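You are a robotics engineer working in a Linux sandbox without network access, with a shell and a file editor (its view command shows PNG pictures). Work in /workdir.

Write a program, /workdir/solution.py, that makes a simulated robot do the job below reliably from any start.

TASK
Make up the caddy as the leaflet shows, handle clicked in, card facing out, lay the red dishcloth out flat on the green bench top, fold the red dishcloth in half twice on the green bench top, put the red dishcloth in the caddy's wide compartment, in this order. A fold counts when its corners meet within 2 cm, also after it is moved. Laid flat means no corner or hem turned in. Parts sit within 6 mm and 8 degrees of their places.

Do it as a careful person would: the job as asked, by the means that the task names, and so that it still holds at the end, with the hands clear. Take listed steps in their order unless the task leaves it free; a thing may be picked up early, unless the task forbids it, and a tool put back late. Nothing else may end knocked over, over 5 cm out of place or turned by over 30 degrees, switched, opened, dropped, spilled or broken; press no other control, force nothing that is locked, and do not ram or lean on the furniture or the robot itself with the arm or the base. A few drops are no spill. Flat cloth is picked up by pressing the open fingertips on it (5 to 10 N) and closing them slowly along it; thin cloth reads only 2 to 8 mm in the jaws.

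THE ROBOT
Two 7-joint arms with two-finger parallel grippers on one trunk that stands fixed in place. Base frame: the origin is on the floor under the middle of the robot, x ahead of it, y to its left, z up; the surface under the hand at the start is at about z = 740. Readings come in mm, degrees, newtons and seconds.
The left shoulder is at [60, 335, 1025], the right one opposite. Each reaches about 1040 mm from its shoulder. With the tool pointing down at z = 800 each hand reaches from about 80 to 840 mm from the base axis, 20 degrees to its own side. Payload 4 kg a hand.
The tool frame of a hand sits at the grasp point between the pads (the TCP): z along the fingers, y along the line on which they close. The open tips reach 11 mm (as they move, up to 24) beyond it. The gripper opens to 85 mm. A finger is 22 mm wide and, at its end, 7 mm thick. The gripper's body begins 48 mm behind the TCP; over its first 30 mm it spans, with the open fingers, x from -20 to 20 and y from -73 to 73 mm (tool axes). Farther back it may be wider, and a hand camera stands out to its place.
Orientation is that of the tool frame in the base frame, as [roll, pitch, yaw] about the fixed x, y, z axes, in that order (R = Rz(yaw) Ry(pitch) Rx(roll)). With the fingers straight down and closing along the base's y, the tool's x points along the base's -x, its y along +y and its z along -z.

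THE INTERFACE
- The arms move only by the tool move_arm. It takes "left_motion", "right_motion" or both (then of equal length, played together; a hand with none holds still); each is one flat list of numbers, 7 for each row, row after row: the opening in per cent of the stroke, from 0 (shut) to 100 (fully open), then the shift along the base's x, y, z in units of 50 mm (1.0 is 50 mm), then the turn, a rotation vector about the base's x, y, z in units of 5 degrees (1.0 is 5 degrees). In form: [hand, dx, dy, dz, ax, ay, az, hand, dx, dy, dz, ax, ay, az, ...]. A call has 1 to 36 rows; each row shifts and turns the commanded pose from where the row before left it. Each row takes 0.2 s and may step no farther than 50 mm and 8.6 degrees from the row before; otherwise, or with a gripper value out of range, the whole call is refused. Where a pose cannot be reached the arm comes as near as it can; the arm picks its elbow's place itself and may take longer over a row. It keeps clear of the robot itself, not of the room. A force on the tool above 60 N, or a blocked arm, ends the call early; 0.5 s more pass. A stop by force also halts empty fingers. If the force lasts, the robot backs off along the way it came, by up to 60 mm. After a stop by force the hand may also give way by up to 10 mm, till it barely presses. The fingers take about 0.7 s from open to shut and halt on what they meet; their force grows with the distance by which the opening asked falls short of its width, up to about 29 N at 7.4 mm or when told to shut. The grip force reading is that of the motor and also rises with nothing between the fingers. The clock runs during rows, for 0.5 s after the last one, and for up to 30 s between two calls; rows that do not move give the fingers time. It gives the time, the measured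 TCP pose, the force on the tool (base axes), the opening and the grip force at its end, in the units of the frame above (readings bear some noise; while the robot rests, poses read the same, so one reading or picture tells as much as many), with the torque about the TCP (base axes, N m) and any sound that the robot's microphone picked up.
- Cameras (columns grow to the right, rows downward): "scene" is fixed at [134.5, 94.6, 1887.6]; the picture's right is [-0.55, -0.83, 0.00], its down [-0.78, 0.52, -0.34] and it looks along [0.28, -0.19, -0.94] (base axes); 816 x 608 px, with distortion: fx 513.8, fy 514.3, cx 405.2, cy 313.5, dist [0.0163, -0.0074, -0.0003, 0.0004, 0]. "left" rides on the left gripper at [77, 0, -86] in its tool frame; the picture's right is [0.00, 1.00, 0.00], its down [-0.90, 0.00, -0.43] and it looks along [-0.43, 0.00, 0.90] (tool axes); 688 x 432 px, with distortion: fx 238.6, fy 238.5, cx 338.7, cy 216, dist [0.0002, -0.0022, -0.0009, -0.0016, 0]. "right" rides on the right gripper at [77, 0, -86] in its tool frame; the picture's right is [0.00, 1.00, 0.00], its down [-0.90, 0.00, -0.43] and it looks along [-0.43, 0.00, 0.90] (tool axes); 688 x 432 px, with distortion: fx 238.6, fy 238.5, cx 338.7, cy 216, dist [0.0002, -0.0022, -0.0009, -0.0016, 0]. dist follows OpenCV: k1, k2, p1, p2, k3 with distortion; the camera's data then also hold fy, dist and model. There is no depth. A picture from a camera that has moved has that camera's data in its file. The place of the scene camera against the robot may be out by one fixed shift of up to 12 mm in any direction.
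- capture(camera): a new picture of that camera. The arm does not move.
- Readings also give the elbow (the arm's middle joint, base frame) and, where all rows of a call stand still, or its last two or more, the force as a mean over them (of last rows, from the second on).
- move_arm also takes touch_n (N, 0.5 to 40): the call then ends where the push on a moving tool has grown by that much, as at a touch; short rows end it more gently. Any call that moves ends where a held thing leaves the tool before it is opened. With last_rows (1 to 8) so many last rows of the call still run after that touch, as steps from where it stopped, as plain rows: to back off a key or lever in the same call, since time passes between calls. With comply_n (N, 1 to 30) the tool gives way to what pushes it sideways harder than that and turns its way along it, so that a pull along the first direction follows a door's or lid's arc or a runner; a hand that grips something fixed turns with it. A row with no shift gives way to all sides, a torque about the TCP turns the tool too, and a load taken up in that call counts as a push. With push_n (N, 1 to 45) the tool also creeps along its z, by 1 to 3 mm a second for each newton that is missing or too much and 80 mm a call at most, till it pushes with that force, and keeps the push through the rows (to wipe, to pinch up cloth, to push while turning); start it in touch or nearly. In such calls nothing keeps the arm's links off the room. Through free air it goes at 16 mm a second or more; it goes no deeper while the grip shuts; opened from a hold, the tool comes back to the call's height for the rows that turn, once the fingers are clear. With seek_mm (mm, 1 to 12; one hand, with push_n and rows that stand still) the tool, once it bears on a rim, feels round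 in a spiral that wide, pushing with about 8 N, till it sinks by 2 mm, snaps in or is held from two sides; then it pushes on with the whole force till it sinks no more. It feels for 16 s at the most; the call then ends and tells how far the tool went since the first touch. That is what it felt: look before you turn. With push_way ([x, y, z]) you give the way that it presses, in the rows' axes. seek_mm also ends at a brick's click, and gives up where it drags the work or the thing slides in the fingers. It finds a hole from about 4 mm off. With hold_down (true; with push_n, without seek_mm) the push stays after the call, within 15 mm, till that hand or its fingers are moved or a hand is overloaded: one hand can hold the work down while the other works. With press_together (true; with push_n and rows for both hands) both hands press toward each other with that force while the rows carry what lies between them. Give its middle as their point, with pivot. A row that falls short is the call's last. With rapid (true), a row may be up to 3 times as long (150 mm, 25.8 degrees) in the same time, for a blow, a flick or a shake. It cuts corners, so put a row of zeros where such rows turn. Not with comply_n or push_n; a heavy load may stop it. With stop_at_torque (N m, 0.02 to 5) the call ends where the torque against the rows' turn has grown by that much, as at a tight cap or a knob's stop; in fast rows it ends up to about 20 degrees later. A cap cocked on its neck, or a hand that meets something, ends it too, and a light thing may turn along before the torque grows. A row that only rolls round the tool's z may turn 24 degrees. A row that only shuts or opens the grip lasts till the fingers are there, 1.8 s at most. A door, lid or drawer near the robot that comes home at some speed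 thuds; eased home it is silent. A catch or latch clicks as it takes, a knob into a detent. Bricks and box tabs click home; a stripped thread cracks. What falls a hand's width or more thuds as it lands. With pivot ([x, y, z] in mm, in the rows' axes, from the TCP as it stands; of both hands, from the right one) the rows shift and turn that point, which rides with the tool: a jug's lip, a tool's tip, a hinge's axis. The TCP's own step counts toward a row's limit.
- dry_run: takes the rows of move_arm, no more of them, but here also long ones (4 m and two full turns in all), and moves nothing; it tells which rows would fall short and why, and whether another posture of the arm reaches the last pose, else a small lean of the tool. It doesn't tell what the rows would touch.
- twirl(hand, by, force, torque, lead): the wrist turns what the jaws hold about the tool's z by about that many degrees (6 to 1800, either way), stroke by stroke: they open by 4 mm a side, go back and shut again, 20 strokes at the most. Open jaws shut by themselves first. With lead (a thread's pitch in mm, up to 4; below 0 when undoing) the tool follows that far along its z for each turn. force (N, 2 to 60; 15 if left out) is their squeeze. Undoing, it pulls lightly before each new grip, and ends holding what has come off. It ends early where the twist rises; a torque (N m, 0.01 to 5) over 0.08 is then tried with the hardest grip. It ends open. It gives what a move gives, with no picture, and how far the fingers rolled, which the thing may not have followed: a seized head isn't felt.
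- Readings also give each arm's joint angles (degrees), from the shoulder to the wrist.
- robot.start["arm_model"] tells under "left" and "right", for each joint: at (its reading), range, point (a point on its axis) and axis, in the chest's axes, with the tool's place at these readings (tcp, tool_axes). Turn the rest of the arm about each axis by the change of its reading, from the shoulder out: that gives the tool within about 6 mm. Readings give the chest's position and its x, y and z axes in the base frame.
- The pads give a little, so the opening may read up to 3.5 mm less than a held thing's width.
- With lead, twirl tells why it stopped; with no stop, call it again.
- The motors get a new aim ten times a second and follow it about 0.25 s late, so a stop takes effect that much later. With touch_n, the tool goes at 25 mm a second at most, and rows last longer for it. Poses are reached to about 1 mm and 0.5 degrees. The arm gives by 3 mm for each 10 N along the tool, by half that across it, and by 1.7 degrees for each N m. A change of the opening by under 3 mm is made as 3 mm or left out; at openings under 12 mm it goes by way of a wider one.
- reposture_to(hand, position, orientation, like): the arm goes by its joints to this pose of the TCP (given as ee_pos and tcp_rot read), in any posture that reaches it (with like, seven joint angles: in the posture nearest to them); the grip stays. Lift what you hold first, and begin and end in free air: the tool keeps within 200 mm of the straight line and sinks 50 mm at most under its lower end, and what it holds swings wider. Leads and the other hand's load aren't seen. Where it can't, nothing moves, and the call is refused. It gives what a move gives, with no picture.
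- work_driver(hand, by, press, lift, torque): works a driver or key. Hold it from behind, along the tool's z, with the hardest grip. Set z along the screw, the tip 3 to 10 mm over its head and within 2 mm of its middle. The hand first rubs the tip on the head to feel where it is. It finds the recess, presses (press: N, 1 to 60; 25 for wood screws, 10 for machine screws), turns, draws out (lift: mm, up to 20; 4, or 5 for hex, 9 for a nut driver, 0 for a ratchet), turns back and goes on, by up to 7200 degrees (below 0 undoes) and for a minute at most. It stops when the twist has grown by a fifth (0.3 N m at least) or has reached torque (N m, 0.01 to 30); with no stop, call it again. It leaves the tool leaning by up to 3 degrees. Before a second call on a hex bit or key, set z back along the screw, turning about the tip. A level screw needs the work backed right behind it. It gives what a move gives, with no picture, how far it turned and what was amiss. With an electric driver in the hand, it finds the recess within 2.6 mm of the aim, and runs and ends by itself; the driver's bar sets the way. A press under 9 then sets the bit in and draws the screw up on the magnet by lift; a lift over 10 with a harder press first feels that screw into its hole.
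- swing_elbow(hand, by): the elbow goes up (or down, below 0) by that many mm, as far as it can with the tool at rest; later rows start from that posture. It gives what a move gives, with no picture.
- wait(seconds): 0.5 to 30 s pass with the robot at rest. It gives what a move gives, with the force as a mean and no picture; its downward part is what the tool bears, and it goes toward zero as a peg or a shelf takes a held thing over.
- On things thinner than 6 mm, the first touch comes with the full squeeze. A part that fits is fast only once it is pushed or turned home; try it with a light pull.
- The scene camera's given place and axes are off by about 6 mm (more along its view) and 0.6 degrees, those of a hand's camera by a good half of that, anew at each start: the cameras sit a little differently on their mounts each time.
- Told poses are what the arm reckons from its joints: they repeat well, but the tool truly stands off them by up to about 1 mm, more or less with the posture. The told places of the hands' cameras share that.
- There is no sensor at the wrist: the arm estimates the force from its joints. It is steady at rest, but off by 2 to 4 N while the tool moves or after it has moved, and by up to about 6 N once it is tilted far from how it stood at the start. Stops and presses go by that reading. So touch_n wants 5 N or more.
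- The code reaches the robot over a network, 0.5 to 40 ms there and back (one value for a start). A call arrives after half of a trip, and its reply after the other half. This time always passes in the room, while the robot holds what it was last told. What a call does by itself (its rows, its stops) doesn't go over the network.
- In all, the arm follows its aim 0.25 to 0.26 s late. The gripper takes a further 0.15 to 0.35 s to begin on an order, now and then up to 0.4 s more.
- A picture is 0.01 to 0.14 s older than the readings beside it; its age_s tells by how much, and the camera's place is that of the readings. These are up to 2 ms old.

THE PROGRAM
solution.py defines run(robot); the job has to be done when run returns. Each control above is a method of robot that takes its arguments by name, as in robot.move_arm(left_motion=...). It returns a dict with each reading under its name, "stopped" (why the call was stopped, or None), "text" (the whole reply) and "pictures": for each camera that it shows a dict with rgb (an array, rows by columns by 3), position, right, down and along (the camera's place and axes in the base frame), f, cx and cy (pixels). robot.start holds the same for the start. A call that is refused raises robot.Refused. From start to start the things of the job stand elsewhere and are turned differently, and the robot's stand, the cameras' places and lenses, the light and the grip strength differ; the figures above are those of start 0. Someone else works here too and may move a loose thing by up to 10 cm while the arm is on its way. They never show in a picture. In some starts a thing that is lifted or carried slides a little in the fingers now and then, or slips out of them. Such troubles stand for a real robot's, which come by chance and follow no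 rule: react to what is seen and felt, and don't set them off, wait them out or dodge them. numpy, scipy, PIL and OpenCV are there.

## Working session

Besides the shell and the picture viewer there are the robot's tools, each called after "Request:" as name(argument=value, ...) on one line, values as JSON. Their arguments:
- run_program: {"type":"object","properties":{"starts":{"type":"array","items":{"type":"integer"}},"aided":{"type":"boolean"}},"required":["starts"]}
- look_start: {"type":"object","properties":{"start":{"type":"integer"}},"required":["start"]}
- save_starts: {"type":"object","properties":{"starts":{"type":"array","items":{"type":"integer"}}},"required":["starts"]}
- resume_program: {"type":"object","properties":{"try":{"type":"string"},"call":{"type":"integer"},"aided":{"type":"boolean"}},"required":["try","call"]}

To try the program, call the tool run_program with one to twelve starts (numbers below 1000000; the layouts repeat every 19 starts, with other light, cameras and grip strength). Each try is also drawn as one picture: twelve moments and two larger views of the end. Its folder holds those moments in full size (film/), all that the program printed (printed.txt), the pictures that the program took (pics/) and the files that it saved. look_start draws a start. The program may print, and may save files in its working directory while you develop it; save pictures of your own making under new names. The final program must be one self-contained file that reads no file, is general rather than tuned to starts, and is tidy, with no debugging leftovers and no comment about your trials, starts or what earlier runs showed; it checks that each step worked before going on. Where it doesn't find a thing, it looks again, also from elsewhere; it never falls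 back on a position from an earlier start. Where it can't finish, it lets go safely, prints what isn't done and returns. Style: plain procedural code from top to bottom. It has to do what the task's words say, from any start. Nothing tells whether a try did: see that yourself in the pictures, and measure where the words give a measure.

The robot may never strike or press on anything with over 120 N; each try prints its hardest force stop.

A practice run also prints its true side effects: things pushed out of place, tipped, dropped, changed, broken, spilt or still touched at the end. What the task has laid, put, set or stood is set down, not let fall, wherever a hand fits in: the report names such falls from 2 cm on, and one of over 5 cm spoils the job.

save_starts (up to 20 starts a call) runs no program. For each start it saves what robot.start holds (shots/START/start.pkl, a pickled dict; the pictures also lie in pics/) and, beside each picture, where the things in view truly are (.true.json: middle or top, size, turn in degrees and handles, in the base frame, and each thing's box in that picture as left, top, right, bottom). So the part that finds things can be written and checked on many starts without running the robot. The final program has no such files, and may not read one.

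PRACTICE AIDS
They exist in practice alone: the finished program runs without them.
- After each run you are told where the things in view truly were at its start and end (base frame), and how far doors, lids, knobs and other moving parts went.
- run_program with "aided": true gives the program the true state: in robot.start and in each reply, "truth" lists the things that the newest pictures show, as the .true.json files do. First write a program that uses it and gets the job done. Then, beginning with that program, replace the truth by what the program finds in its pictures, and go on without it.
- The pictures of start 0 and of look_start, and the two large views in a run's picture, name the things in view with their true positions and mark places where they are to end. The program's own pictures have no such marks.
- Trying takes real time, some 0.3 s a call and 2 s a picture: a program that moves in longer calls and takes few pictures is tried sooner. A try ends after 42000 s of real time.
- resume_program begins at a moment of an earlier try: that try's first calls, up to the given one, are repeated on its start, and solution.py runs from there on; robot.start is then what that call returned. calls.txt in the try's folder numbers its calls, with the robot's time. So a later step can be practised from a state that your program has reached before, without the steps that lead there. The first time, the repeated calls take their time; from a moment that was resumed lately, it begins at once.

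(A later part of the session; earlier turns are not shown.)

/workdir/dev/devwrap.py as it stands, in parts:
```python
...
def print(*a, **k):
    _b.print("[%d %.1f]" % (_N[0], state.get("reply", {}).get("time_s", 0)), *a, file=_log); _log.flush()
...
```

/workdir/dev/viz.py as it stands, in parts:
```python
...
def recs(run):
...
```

View /workdir/pics/a.png

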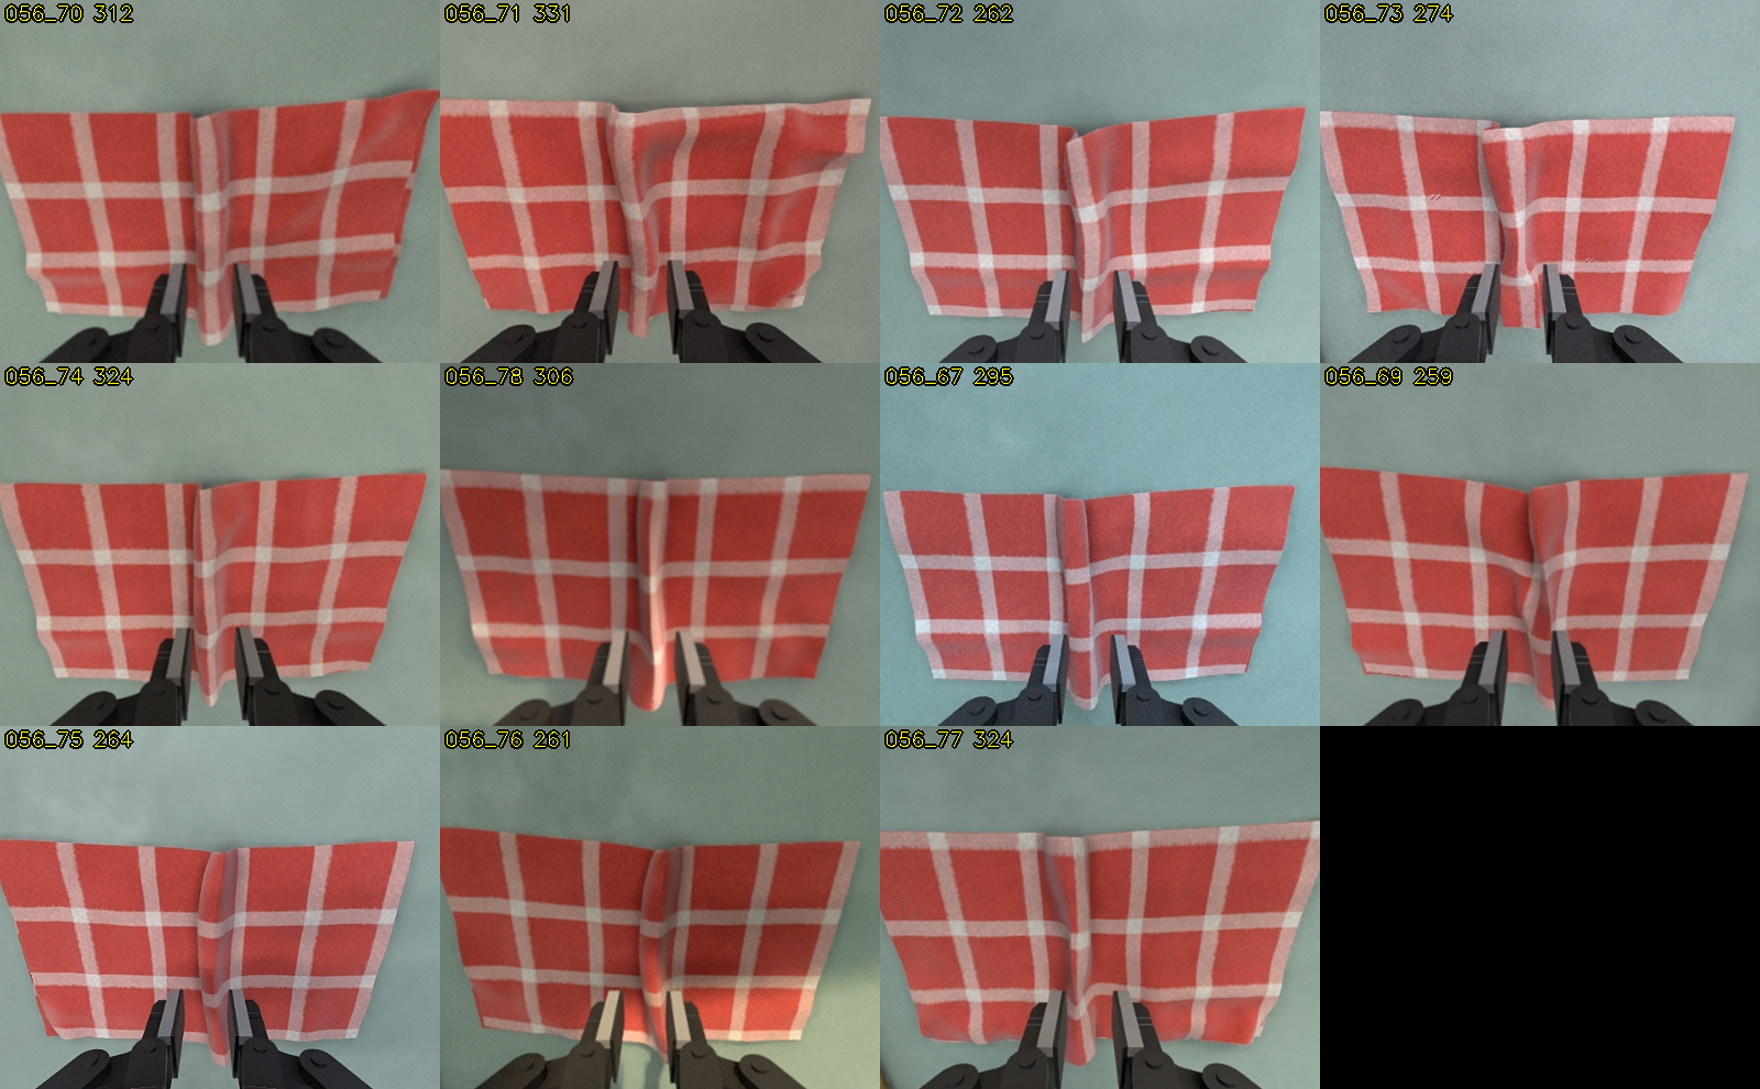

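```bash
cd /workdir && cat > dev/f7.py <<'EOF'
"""skew of the flat cloth against the offset after fold 1"""
import sys,glob; sys.path.insert(0,'/workdir')
from dev.viz import *
np.set_printoptions(precision=1,suppress=True,linewidth=200)
oc=lambda r: np.array(tr(r,'red dishcloth')['own_corners'])
for run in sys.argv[1:]:
  for d in sorted(glob.glob('/workdir/runs/%s_start*'%run)):
    R=recs(d); hist=[]
    for k,r in enumerate(R):
        if r['call']=='capture' and 'lay_out_flat' in r['who'] and 'view_cloth' in r['who'] and tr(r,'red dishcloth'):
            c=oc(r); D=lambda i,j: np.linalg.norm(c[i]-c[j])
            if min(D(0,2),D(1,3))>395:
                s='%+.0f'%(D(0,2)-D(1,3))
                if not hist or hist[-1][1]<k-3: hist.append((s,k))
        if r['call']=='move_arm' and 'slide_fingers' in r['who'] and 'fold_first' in r['who'] and 'pinch' in r['who']:
            c=oc(R[k-3]); top=np.argsort(c[:,0])[:2]; low=[i for i in range(4) if i not in top]
            tR,tL=sorted(top,key=lambda i:c[i,1]); lR,lL=sorted(low,key=lambda i:c[i,1])
            cs=[q for q in R[k:k+12] if 'carry' in q['who'] and q['call']=='move_arm']
            v=[q for q in R[k:k+16] if q['call']=='capture' and 'view_cloth' in q['who']]
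            if len(cs)<3 or not v: continue
            off=lambda e:(e[tR,1]-e[lR,1]+e[tL,1]-e[lL,1])/2
            D=lambda i,j: np.linalg.norm(c[i]-c[j])
            print(run,d[-2:],'d02-d13',[h[0] for h in hist],'nearR',tR,'nearL',tL,'sides %.0f %.0f %.0f %.0f'%(D(0,1),D(1,2),D(2,3),D(3,0)),'z',(c[:,2]-741).astype(int),'pred %+.1f'%((D(tL,lR)-D(tR,lL))*0.707),'pinched %+.1f hang %+.1f laid %+.1f end %+.1f'%(off(oc(r)),off(oc(cs[1])),off(oc(cs[2])),off(oc(v[0]))))
            hist=[]
EOF
python dev/f7.py 042 044 056
```

```text
042 31 d02-d13 ['-2'] nearR 0 nearL 3 sides 292 292 292 291 z [1 1 0 0] pred +1.5 pinched +1.0 hang +2.5 laid +1.0 end +1.0
042 33 d02-d13 ['+2'] nearR 0 nearL 3 sides 293 291 289 292 z [0 3 0 0] pred -1.5 pinched -1.5 hang -3.5 laid -3.0 end -2.5
042 33 d02-d13 ['+9'] nearR 1 nearL 0 sides 292 294 289 294 z [3 0 0 4] pred +6.5 pinched +6.5 hang +6.0 laid +4.5 end +4.5
042 34 d02-d13 ['+10'] nearR 1 nearL 0 sides 289 294 293 292 z [0 7 0 0] pred +7.0 pinched +3.0 hang +6.0 laid +4.5 end +4.5
042 35 d02-d13 ['+8'] nearR 3 nearL 2 sides 291 296 293 291 z [0 1 0 0] pred +5.5 pinched +1.0 hang +6.5 laid +1.5 end +2.0
042 36 d02-d13 ['+6'] nearR 1 nearL 0 sides 290 297 289 293 z [2 1 0 0] pred +4.4 pinched +8.0 hang +9.0 laid +5.0 end +5.0
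042 37 d02-d13 ['+11'] nearR 0 nearL 3 sides 294 294 291 294 z [0 0 0 0] pred -7.5 pinched -2.5 hang -6.0 laid -5.0 end -5.0
042 38 d02-d13 ['+4'] nearR 1 nearL 0 sides 285 294 288 291 z [0 5 0 0] pred +3.1 pinched -5.0 hang +0.0 laid -0.5 end -0.5
042 39 d02-d13 ['+8', '+3'] nearR 0 nearL 3 sides 292 293 293 294 z [1 0 0 0] pred -2.0 pinched -2.0 hang -2.5 laid -2.0 end -2.0
042 40 d02-d13 ['-11', '+4'] nearR 0 nearL 3 sides 289 294 292 287 z [3 3 0 3] pred -3.0 pinched -7.0 hang -4.0 laid -3.5 end -4.0
042 41 d02-d13 ['+18'] nearR 1 nearL 0 sides 292 292 283 279 z [ 2  1  0 17] pred +12.8 pinched +4.0 hang +8.0 laid +4.0 end +3.5
042 42 d02-d13 ['+8'] nearR 0 nearL 3 sides 294 292 292 297 z [1 2 0 0] pred -5.5 pinched -1.0 hang -5.5 laid -3.5 end -3.5
044 55 d02-d13 ['+2'] nearR 1 nearL 0 sides 293 288 285 291 z [1 1 5 5] pred +1.5 pinched +19.0 hang +7.0 laid +3.0 end +2.5
044 56 d02-d13 [] nearR 1 nearL 0 sides 295 290 266 292 z [0 1 0 0] pred +18.2 pinched +23.0 hang +10.0 laid +3.5 end +4.0
044 56 d02-d13 ['+1'] nearR 3 nearL 2 sides 286 288 292 285 z [11  0  2  1] pred +0.6 pinched +4.0 hang +4.5 laid +4.0 end +3.0
044 58 d02-d13 ['+4'] nearR 1 nearL 0 sides 291 292 292 292 z [4 0 0 0] pred +2.5 pinched +6.0 hang +6.5 laid +6.5 end +6.0
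044 58 d02-d13 ['+3', '+1'] nearR 1 nearL 2 sides 290 295 292 290 z [2 0 4 4] pred +0.5 pinched +3.0 hang +14.5 laid -0.5 end -1.5
044 58 d02-d13 ['-2', '+3'] nearR 0 nearL 1 sides 289 295 288 289 z [ 4  0  3 11] pred -2.4 pinched -5.0 hang -1.0 laid +0.0 end +0.0
044 58 d02-d13 ['+6', '-4'] nearR 3 nearL 0 sides 290 291 290 288 z [4 0 6 6] pred -2.5 pinched +1.0 hang +0.5 laid -0.5 end +0.0
044 59 d02-d13 ['+1'] nearR 2 nearL 1 sides 292 295 294 293 z [2 4 0 0] pred -1.0 pinched -0.5 hang -1.5 laid -1.5 end -1.5
044 61 d02-d13 ['+8'] nearR 0 nearL 3 sides 294 291 291 297 z [0 2 0 0] pred -5.5 pinched -1.0 hang -5.5 laid -4.0 end -3.5
044 62 d02-d13 ['+11', '+8'] nearR 1 nearL 0 sides 292 293 290 293 z [0 7 0 0] pred +5.9 pinched +2.5 hang +6.0 laid +5.0 end +4.5
044 63 d02-d13 ['+9'] nearR 1 nearL 0 sides 293 293 292 293 z [2 0 0 0] pred +6.5 pinched +3.5 hang +6.5 laid +5.0 end +5.0
044 63 d02-d13 ['+2', '+3'] nearR 3 nearL 2 sides 292 289 292 293 z [0 0 0 0] pred +2.0 pinched +0.5 hang +3.5 laid +2.5 end +2.0
044 63 d02-d13 ['+5'] nearR 3 nearL 2 sides 293 294 293 293 z [0 0 0 0] pred +3.5 pinched +2.0 hang +3.5 laid +1.5 end +1.5
044 63 d02-d13 ['+9'] nearR 0 nearL 1 sides 282 288 290 291 z [ 9 16  2  3] pred -6.4 pinched -7.5 hang -16.0 laid -10.0 end -9.5
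044 63 d02-d13 ['+17'] nearR 1 nearL 2 sides 293 289 293 279 z [7 1 1 4] pred +12.3 pinched +9.5 hang +5.0 laid +27.0 end +26.5
044 64 d02-d13 ['+12'] nearR 0 nearL 3 sides 295 292 294 288 z [1 3 1 0] pred -8.4 pinched -7.5 hang -14.0 laid -8.0 end -7.5
044 64 d02-d13 [] nearR 3 nearL 0 sides 296 289 278 284 z [ 0  0  1 23] pred +15.5 pinched +3.5 hang +9.0 laid +5.5 end +5.0
044 64 d02-d13 ['+13'] nearR 3 nearL 2 sides 286 290 293 289 z [0 4 1 0] pred +9.0 pinched -9.5 hang +9.5 laid +6.0 end +6.5
044 64 d02-d13 [] nearR 3 nearL 0 sides 279 274 280 276 z [ 2  0  0 18] pred +32.0 pinched +31.0 hang +21.5 laid +16.0 end +16.0
044 64 d02-d13 [] nearR 1 nearL 0 sides 287 279 289 284 z [ 6 15  4  0] pred +15.3 pinched +5.5 hang +6.5 laid +5.0 end +5.0
044 66 d02-d13 ['+22', '+11'] nearR 1 nearL 0 sides 295 294 287 294 z [0 1 0 9] pred +7.9 pinched +3.0 hang +5.5 laid +4.0 end +4.0
044 66 d02-d13 ['+9'] nearR 3 nearL 0 sides 294 291 290 296 z [3 0 0 0] pred +6.5 pinched +2.5 hang +4.5 laid +4.5 end +3.5
044 66 d02-d13 ['+5'] nearR 2 nearL 3 sides 291 295 290 291 z [3 0 0 0] pred -3.5 pinched +1.0 hang -4.0 laid -2.0 end -2.0
056 67 d02-d13 ['+8'] nearR 1 nearL 0 sides 293 292 292 296 z [0 1 0 1] pred +5.5 pinched +8.5 hang +8.5 laid +5.0 end +4.5
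056 67 d02-d13 ['+21'] nearR 0 nearL 3 sides 289 281 292 291 z [0 9 0 0] pred -14.8 pinched -13.5 hang -11.5 laid -7.5 end -8.0
056 67 d02-d13 ['+1', '+16', '+7'] nearR 3 nearL 2 sides 289 294 291 292 z [ 0 10  0  0] pred +4.9 pinched +1.0 hang +5.5 laid +2.5 end +3.0
056 69 d02-d13 ['+8'] nearR 0 nearL 3 sides 294 294 289 295 z [0 1 0 0] pred -6.0 pinched +0.0 hang -3.5 laid -3.5 end -3.0
056 69 d02-d13 ['+8', '+6', '+12', '+11'] nearR 3 nearL 0 sides 292 292 291 291 z [0 0 4 8] pred +8.0 pinched +1.5 hang +7.0 laid +6.0 end +6.0
056 69 d02-d13 ['+3', '+0'] nearR 1 nearL 2 sides 279 294 293 290 z [ 4  0  4 10] pred +0.0 pinched +4.0 hang +6.0 laid +2.5 end +2.5
056 70 d02-d13 ['+5'] nearR 1 nearL 0 sides 294 286 288 292 z [ 0  1 13  0] pred +3.2 pinched +12.0 hang +13.0 laid +10.0 end +10.0
056 71 d02-d13 ['+8', '+4'] nearR 3 nearL 2 sides 294 290 292 293 z [2 0 0 0] pred +2.5 pinched +9.0 hang +17.5 laid +0.0 end +0.0
056 72 d02-d13 ['+3'] nearR 1 nearL 0 sides 289 295 295 293 z [0 2 0 1] pred +2.1 pinched -7.0 hang +1.5 laid +0.5 end +0.5
056 73 d02-d13 ['+4'] nearR 2 nearL 1 sides 293 292 290 293 z [0 5 0 1] pred -2.9 pinched +5.5 hang -2.0 laid -2.5 end -2.5
056 73 d02-d13 [] nearR 1 nearL 0 sides 276 266 284 291 z [ 0 15  0  8] pred +10.5 pinched +12.0 hang +9.0 laid +8.0 end +7.5
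056 73 d02-d13 [] nearR 0 nearL 1 sides 289 292 275 281 z [5 0 6 0] pred -20.0 pinched -10.0 hang -10.0 laid -6.5 end -6.5
056 74 d02-d13 ['-0'] nearR 1 nearL 0 sides 290 288 292 290 z [0 0 0 0] pred -0.0 pinched -2.0 hang +2.0 laid +1.0 end +1.0
056 75 d02-d13 ['+11'] nearR 0 nearL 3 sides 293 295 292 290 z [0 1 0 0] pred -8.0 pinched -3.5 hang -8.0 laid -6.5 end -7.0
056 75 d02-d13 ['+10', '+3'] nearR 3 nearL 0 sides 291 291 293 289 z [0 0 1 2] pred +2.0 pinched +4.0 hang +4.0 laid -3.5 end -3.0
056 75 d02-d13 ['+11'] nearR 3 nearL 2 sides 288 294 290 291 z [0 4 1 0] pred +7.5 pinched +6.0 hang +6.0 laid +5.5 end +4.5
056 76 d02-d13 ['+11'] nearR 0 nearL 3 sides 295 292 289 295 z [0 1 0 0] pred -7.5 pinched -2.5 hang -8.0 laid -5.0 end -5.5
056 76 d02-d13 ['+6'] nearR 2 nearL 1 sides 294 295 290 284 z [0 0 1 0] pred -4.5 pinched -1.5 hang -8.5 laid -7.0 end -7.0
056 76 d02-d13 ['+1'] nearR 1 nearL 0 sides 297 290 278 291 z [0 0 0 9] pred +0.9 pinched +5.0 hang +1.5 laid +0.0 end +0.0
056 77 d02-d13 ['+4'] nearR 3 nearL 2 sides 286 292 286 294 z [ 0 10  0  1] pred +2.9 pinched +4.5 hang +6.5 laid +4.0 end +4.0
056 77 d02-d13 ['+3', '+11'] nearR 1 nearL 2 sides 291 294 281 287 z [3 0 6 8] pred +7.5 pinched +6.5 hang +1.0 laid +2.5 end +2.5
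056 77 d02-d13 ['+18'] nearR 1 nearL 2 sides 289 291 283 289 z [6 0 5 8] pred +12.9 pinched +6.5 hang +11.0 laid +6.5 end +6.5
056 78 d02-d13 ['-3'] nearR 2 nearL 3 sides 293 290 291 290 z [ 0  0 11  0] pred +1.9 pinched +5.0 hang -0.5 laid -1.0 end -1.0
```

```bash
cd /workdir; cat src/a_head.py src/b_motion.py src/c_camera.py
```

```text
from contextlib import suppress

import cv2
import numpy as np
from scipy.ndimage import gaussian_filter
from scipy.optimize import least_squares
from scipy.spatial.transform import Rotation

HANDS = ("left", "right")
SHOULDER = {"left": np.array([60.0, 335.0, 1025.0]), "right": np.array([60.0, -335.0, 1025.0])}
SIDE_OF = {"left": 1, "right": -1}
EASY_JOINTS = [0, 22, 0, 86, 0, 72, 0]
CAMERA_IN_TOOL = np.array([77.0, 0.0, -86.0])
SIGHT_IN_TOOL = np.array([-0.15, 0.0, 1.0])
FINGER_ROW = 245
BENCH_Z = 740.0
TRAY_Z = 746.0
CADDY_Z = 744.0
CLEAR_Z = 885.0
AHEAD, LEFTWARD = np.eye(2)
TIP = 24.0
SIDE = 290.0
STRIPE = 11.0
CHECK = SIDE / 6 - STRIPE
ROUNDS = 20
ATTEMPTS = 5
STEPS = ("making up the caddy", "laying the dishcloth out flat", "folding it twice", "putting it in the caddy")

COLOURS = {"teal": (-1.15, 0.5, 0.5), "white": (0, 0, 1), "pale": (-0.6, 0, 1.3), "wood": (1, 0, -1.5), "green": (-0.8, 1, -0.2)}
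HOLE_X = -6.3
HOLES = {"brush": (64, 23.2), "tub": (0, 25.4), "bottle": (-64, 22.4)}

# The parts in the leaflet's order: place on the tray (from the insert), place in the caddy (foot above its floor),
# fingertips on the part, turn and lean of the tool against the part, width in the jaws, depth of the seat.
PARTS = {
    "insert": dict(tray=(0, 0, 0), home=(-110, 0, 0), tips=(29, 0, 33), turn=180, lean=15, width=50, depth=36),
    "handle": dict(tray=(65, 0, 0), home=(-58.4, 0, 0), tips=(0, 0, 104), turn=270, lean=0, width=6, depth=36),
    "brush": dict(tray=(-100, -72, -90), home=(HOLE_X, 64, 0), tips=(0, 0, 60), turn=180, lean=0, width=31, depth=30),
    "tub": dict(tray=(-100, 0, -90), home=(HOLE_X, 0, 0), tips=(0, 0, 72), turn=180, lean=0, width=47, depth=30),
    "bottle": dict(tray=(-100, 72, -90), home=(HOLE_X, -64, 0), tips=(0, 0, 109), turn=180, lean=0, width=24, depth=30),
    "card": dict(tray=(-168, 50, -90), home=(50, -108.3, 8), tips=(0, 0, 40), turn=180, lean=0, width=1, depth=28),
    "pad": dict(tray=(-168, -62, -90), home=(50, 120, 8), tips=(0, 0, 36), turn=270, lean=0, width=62, depth=24),
}
# How each thing is looked at: the point aimed at, the tool's turn against the thing, and the tool's height.
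VIEWS = {"caddy": ((0, 15), 270, 995), "insert": ((-60, 0), 180, 960), "handle": ((55, 0), 180, 960),
         "brush": ((-40, 0), 180, 930), "tub": ((-35, 0), 180, 930), "bottle": ((-30, 0), 180, 940),
         "card": ((0, 70), 180, 930), "pad": ((0, 0), 270, 900), "fallen pad": ((0, 0), 270, 900)}
# Where the caddy is held to slide it, empty and made up: the point, the tool's height, the width in the jaws.
BY_CHANNEL = ((-58.4, 0), 780, 15)
BY_POCKET = ((50, 121), 768, 72)

state = {}


class Trouble(Exception):
    """A step that cannot be completed."""


class Setback(Trouble):
    """A step that went wrong and may be begun anew."""


class Slipped(Setback):
    """A held thing has left the fingers."""


# ---------------------------------------------------------------- geometry

def unit(v):
    v = np.asarray(v, float)
    return v / max(np.linalg.norm(v), 1e-9)


def heading(angle):
    return np.array([np.cos(np.radians(angle)), np.sin(np.radians(angle))])


def left_of(way):
    return np.array([-way[1], way[0]])


def angle_of(v):
    return float(np.degrees(np.arctan2(v[1], v[0])))


def wrap(angle, period=360.0):
    return (angle + period / 2) % period - period / 2


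def turn_matrix(vector):
    return Rotation.from_rotvec(vector, degrees=True).as_matrix()


def pose(xy, z, yaw, lean=(0.0, 0.0)):
    """A tool pose: place, yaw, and the lean of the fingers towards x and y in degrees."""
    return np.array([xy[0], xy[1], z, yaw, lean[0], lean[1]], float)


def tool_axes(p):
    return turn_matrix([p[5], -p[4], 0]) @ turn_matrix([0, 0, p[3]]) @ np.diag([-1.0, 1.0, -1.0])


def shifted(p, dxy=(0.0, 0.0), dz=0.0):
    return p + np.array([dxy[0], dxy[1], dz, 0, 0, 0])


def at_height(p, z):
    return shifted(p, dz=z - p[2])


# ---------------------------------------------------------------- arms

def other(hand):
    return "right" if hand == "left" else "left"


def note(reply):
    """Keeps a reply's readings and follows each tool's yaw without wrapping it."""
    state["reply"] = reply
    state["clicked"] = state.get("clicked") or "snap" in reply["text"] or "click" in reply["text"]
    for hand in HANDS:
        axes = Rotation.from_euler("xyz", reply[hand + "_tcp_rot"], degrees=True).as_matrix()
        lean = unit(axes[:2, 2]) * np.degrees(np.arccos(np.clip(-axes[2, 2], -1, 1)))
        upright = turn_matrix([-lean[1], lean[0], 0]) @ axes
        place = np.array(reply[hand + "_ee_pos"], float)
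        expected = easy_yaw(hand, place) - SIDE_OF[hand] * reply[hand + "_joint angles"][6]
        yaw = expected + wrap(angle_of(-upright[:2, 0]) - expected)
        state[hand] = pose(place, place[2], yaw, lean)
    return reply


def here(hand):
    return state[hand].copy()


def width(hand):
    return state["reply"][hand + "_width"]


def force(hand):
    return np.array(state["reply"][hand + "_wrist_force"], float)


def row(hand, start, end, opening=None):
    turn = Rotation.from_matrix(tool_axes(end) @ tool_axes(start).T).as_rotvec(degrees=True)
    opening = state["opening"][hand] if opening is None else opening
    return [min(100.0, opening / 0.85), *((end - start)[:3] / 50), *(turn / 5)]


def play(rows, **options):
    """Plays rows for one or both hands, up to the first stop."""
    count = len(next(iter(rows.values())))
    calls = -(-count // 36)
    for part in np.array_split(np.arange(count), calls):
        motion = {hand + "_motion": [float(v) for i in part for v in rows[hand][i]] for hand in rows}
        reply = note(state["robot"].move_arm(**motion, **options))
        if reply["stopped"]:
            break
    return reply


def steps_along(paths, stride, turn):
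    """The hands' poses, in step, through equally long lists of poses, at most so many mm and degrees apart."""
    steps = {hand: [here(hand)] for hand in paths}
    for leg in zip(*paths.values()):
        ways = [end - steps[hand][-1] for hand, end in zip(paths, leg)]
        count = max(max(np.linalg.norm(w[:3]) / stride, np.linalg.norm(w[3:]) / turn) for w in ways)
        for hand, end in zip(paths, leg):
            steps[hand] += list(np.linspace(steps[hand][-1], end, max(1, int(np.ceil(count))) + 1)[1:])
    return steps


def can_follow(paths):
    """Whether the arms could go through these poses, by a dry run."""
    steps = steps_along(paths, 400, 60)
    motion = {h + "_motion": [float(v) for a, b in zip(s, s[1:]) for v in row(h, a, b)] for h, s in steps.items()}
    text = state["robot"].dry_run(**motion)["text"]
    if "every row is in reach" not in text: print("dry", text[:300])  #D
    return "every row is in reach" in text


def move_both(paths, speed=220.0, turn=40.0, **options):
    """Moves the hands through equally long lists of poses, in step, at mm/s and degrees/s."""
    while True:
        steps = steps_along(paths, speed / 5, turn / 5)
        reply = play({h: [row(h, a, b) for a, b in zip(s, s[1:])] for h, s in steps.items()}, **options)
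        interrupted = "left the tool" in (reply["stopped"] or "")
        if interrupted:
            note(state["robot"].wait(seconds=0.7))
        check_holds()
        if not interrupted:
            break
        done = int(np.argmin(sum(np.linalg.norm(np.array(s[1:]) - here(h), axis=1) for h, s in steps.items())))
        paths = {h: s[min(done + 2, len(s) - 1):] for h, s in steps.items()}
    if not options:
        for hand in paths:
            if np.linalg.norm((here(hand) - steps[hand][-1])[:3]) > 12:
                raise Setback(f"the {hand} arm did not get where it was sent")
    return reply


def check_holds():
    """Raises Slipped if a hand that should hold something has shut on nothing."""
    for hand, least in list(state["holds"].items()):
        if width(hand) < least:
            del state["holds"][hand]
            raise Slipped(f"the {hand} hand lost its hold")


def move(hand, *poses, **options):
    return move_both({hand: poses}, **options)


def set_opening(hand, opening):
    """The opening that the hand's next rows ask for."""
    state["opening"][hand] = opening


def grip(hands, opening, step=85.0, **options):
    """Brings the fingers to an opening, by at least the step in each row."""
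    hands = [hands] if isinstance(hands, str) else hands
    count = max(1, int(min(abs(state["opening"][h] - opening) for h in hands) / step))
    plan = {}
    for hand in hands:
        openings = np.linspace(state["opening"][hand], opening, count + 1)[1:]
        plan[hand] = [row(hand, here(hand), here(hand), w) for w in openings]
        set_opening(hand, opening)
        state["holds"].pop(hand, None)
    return play(plan, **options)


def easy_yaw(hand, xy):
    """The yaw at which the last joint is in the middle of its range."""
    return angle_of(np.asarray(xy[:2]) - SHOULDER[hand][:2]) + 180


def twist_of(hand, p):
    """By how much a pose turns the last joint beyond its comfortable range."""
    return max(0, abs(p[3] - easy_yaw(hand, p)) - 158)


def nearest_yaw(hand, xy, yaw, period=180.0, near=None):
    """Of the yaws that differ by the period, the comfortable one nearest to the present one."""
    near = here(hand)[3] if near is None else near
    return min((yaw + period * k for k in range(-8, 9)), key=lambda y: abs(y - near) + 100 * twist_of(hand, pose(xy, 0, y)))


def wrist_of(hand, p):
    """The way from shoulder to wrist; the arm is straight when it is 735 mm long."""
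    return p[:3] - 310 * tool_axes(p)[:, 2] - SHOULDER[hand]


def stretch_of(hand, p):
    return np.linalg.norm(wrist_of(hand, p))


def cramped(hand, p):
    """Whether a pose folds the elbow shut, stands the upper arm upright or brings the tool in line with the forearm."""
    wrist, tool = wrist_of(hand, p), tool_axes(p)[:, 2]
    length = np.clip(np.linalg.norm(wrist), 200, 730)
    rise = np.arctan2(wrist[2], np.linalg.norm(wrist[:2]))
    upper_arm = np.degrees(rise + np.arccos((length ** 2 + 78645) / (842 * length)))
    forearm = np.degrees(rise - np.arccos((length ** 2 - 78645) / (628 * length)))
    return length < 255 or upper_arm > 85 or forearm - angle_of([tool[:2] @ unit(wrist[:2]), tool[2]]) < 11


def within_reach(hand, p):
    """The pose, leaned so that the arm is neither stretched straight nor cramped."""
    away = unit(p[:2] - SHOULDER[hand][:2])
    p = p.copy()
    for _ in range(45):
        if stretch_of(hand, p) > 690:
            p[4:] += away
        elif cramped(hand, p):
            p[4] -= 1
        else:
            break
    return p


def travel(hand, *poses, speed=240.0):
    """Moves a hand through free air, leaning it on the way wherever the arm needs that."""
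    path = [here(hand), *poses]
    steps = []
    for start, end in zip(path, path[1:]):
        count = int(max(np.linalg.norm((end - start)[:3]) / (speed / 5 - 4), np.linalg.norm((end - start)[3:]) / 8)) + 1
        steps += [within_reach(hand, p) for p in np.linspace(start, end, count + 1)[1:]]
    move(hand, *steps, speed=speed, turn=42)


def go_to(hand, p, z=930.0):
    """Goes up to a height at least, across, and down to a pose."""
    z = max(z, p[2], here(hand)[2])
    travel(hand, at_height(here(hand), z), at_height(p, z), p)


def rest_pose(hand):
    place = SHOULDER[hand][:2] + [360, 200 * SIDE_OF[hand]]
    return pose(place, 1000, easy_yaw(hand, place))


def rest(hand):
    """Takes a hand out to its own side, unless it is there."""
    if np.linalg.norm((here(hand) - rest_pose(hand))[:3]) > 20:
        go_to(hand, rest_pose(hand))


def withdraw(hand):
    """Takes an empty hand up and aside from wherever it has stopped, and on to an easy posture."""
    aside = shifted(here(hand), 90 * SIDE_OF[hand] * LEFTWARD)
    with suppress(Setback):
        travel(hand, shifted(here(hand), dz=60), at_height(aside, max(aside[2], 950)))
    with suppress(state["robot"].Refused):
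        ready_arm(hand)


def ready_arm(hand):
    """Brings an arm to an easy posture, with the elbow up and the last joint centred."""
    p = pose(SHOULDER[hand][:2] + [450, 0], 1020, 180)
    turn = Rotation.from_matrix(tool_axes(p)).as_euler("xyz", degrees=True)
    note(state["robot"].reposture_to(hand=hand, position=p[:3].tolist(), orientation=turn.tolist(), like=EASY_JOINTS))


# ---------------------------------------------------------------- cameras

def take(camera):
    """A new picture, with the camera's place and axes corrected for how it sits on its mount."""
    picture = dict(state["robot"].capture(camera=camera)["pictures"][camera])
    picture["position"] = np.asarray(picture["position"], float)
    picture["axes"] = np.stack([picture[k] for k in ("right", "down", "along")], 1)
    picture["free rows"] = FINGER_ROW - 35 * (camera in state["holds"])
    picture["calibrated"] = state["mount"][camera].any()
    return remounted(picture, state["mount"][camera])


def remounted(picture, mount):
    """The picture with its camera shifted and turned in its own axes."""
    axes = picture["axes"]
    return {**picture, "position": picture["position"] + axes @ mount[:3], "axes": axes @ turn_matrix(mount[3:])}


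def project(picture, points):
    """Pixels of points in the base frame; what lies behind the camera falls far outside."""
    local = (np.asarray(points, float) - picture["position"]) @ picture["axes"]
    depth = np.maximum(local[..., 2], 1e-3)
    x, y = np.clip(local[..., 0] / depth, -3, 3), np.clip(local[..., 1] / depth, -3, 3)
    k1, k2, p1, p2, k3 = picture["dist"]
    r2 = np.minimum(x * x + y * y, 4.0)
    gain = 1 + r2 * (k1 + r2 * (k2 + r2 * k3))
    u = picture["cx"] + picture["f"] * (x * gain + 2 * p1 * x * y + p2 * (r2 + 2 * x * x))
    v = picture["cy"] + picture["fy"] * (y * gain + p1 * (r2 + 2 * y * y) + 2 * p2 * x * y)
    return np.stack([u, v], -1)


def plan_view(picture, image, middle, half, z, step=1.0, unseen=0.0):
    """An image laid onto a level plane; rows run along y and columns along x."""
    ticks = np.arange(-half, half + step / 2, step)
    x, y = np.meshgrid(middle[0] + ticks, middle[1] + ticks)
    uv = project(picture, np.stack([x, y, np.full_like(x, z)], -1)).astype(np.float32)
    return cv2.remap(image, uv[..., 0], uv[..., 1], cv2.INTER_LINEAR, borderValue=unseen)


def view_pose(hand, target, z, yaw):
    """The pose at a height from which a point shows amid the part of the picture that the fingers leave free."""
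    p = pose(target, z, nearest_yaw(hand, target, yaw, 360))
    for _ in range(6):
        p = within_reach(hand, pose(p, z, p[3]))
        camera, sight = p[:3] + tool_axes(p) @ CAMERA_IN_TOOL, tool_axes(p) @ SIGHT_IN_TOOL
        p[:2] += (target - camera - sight * (target[2] - camera[2]) / sight[2])[:2]
    return p


def look(hand, target, z, yaw):
    go_to(hand, view_pose(hand, np.asarray(target, float), z, yaw))
    return take(hand)
```

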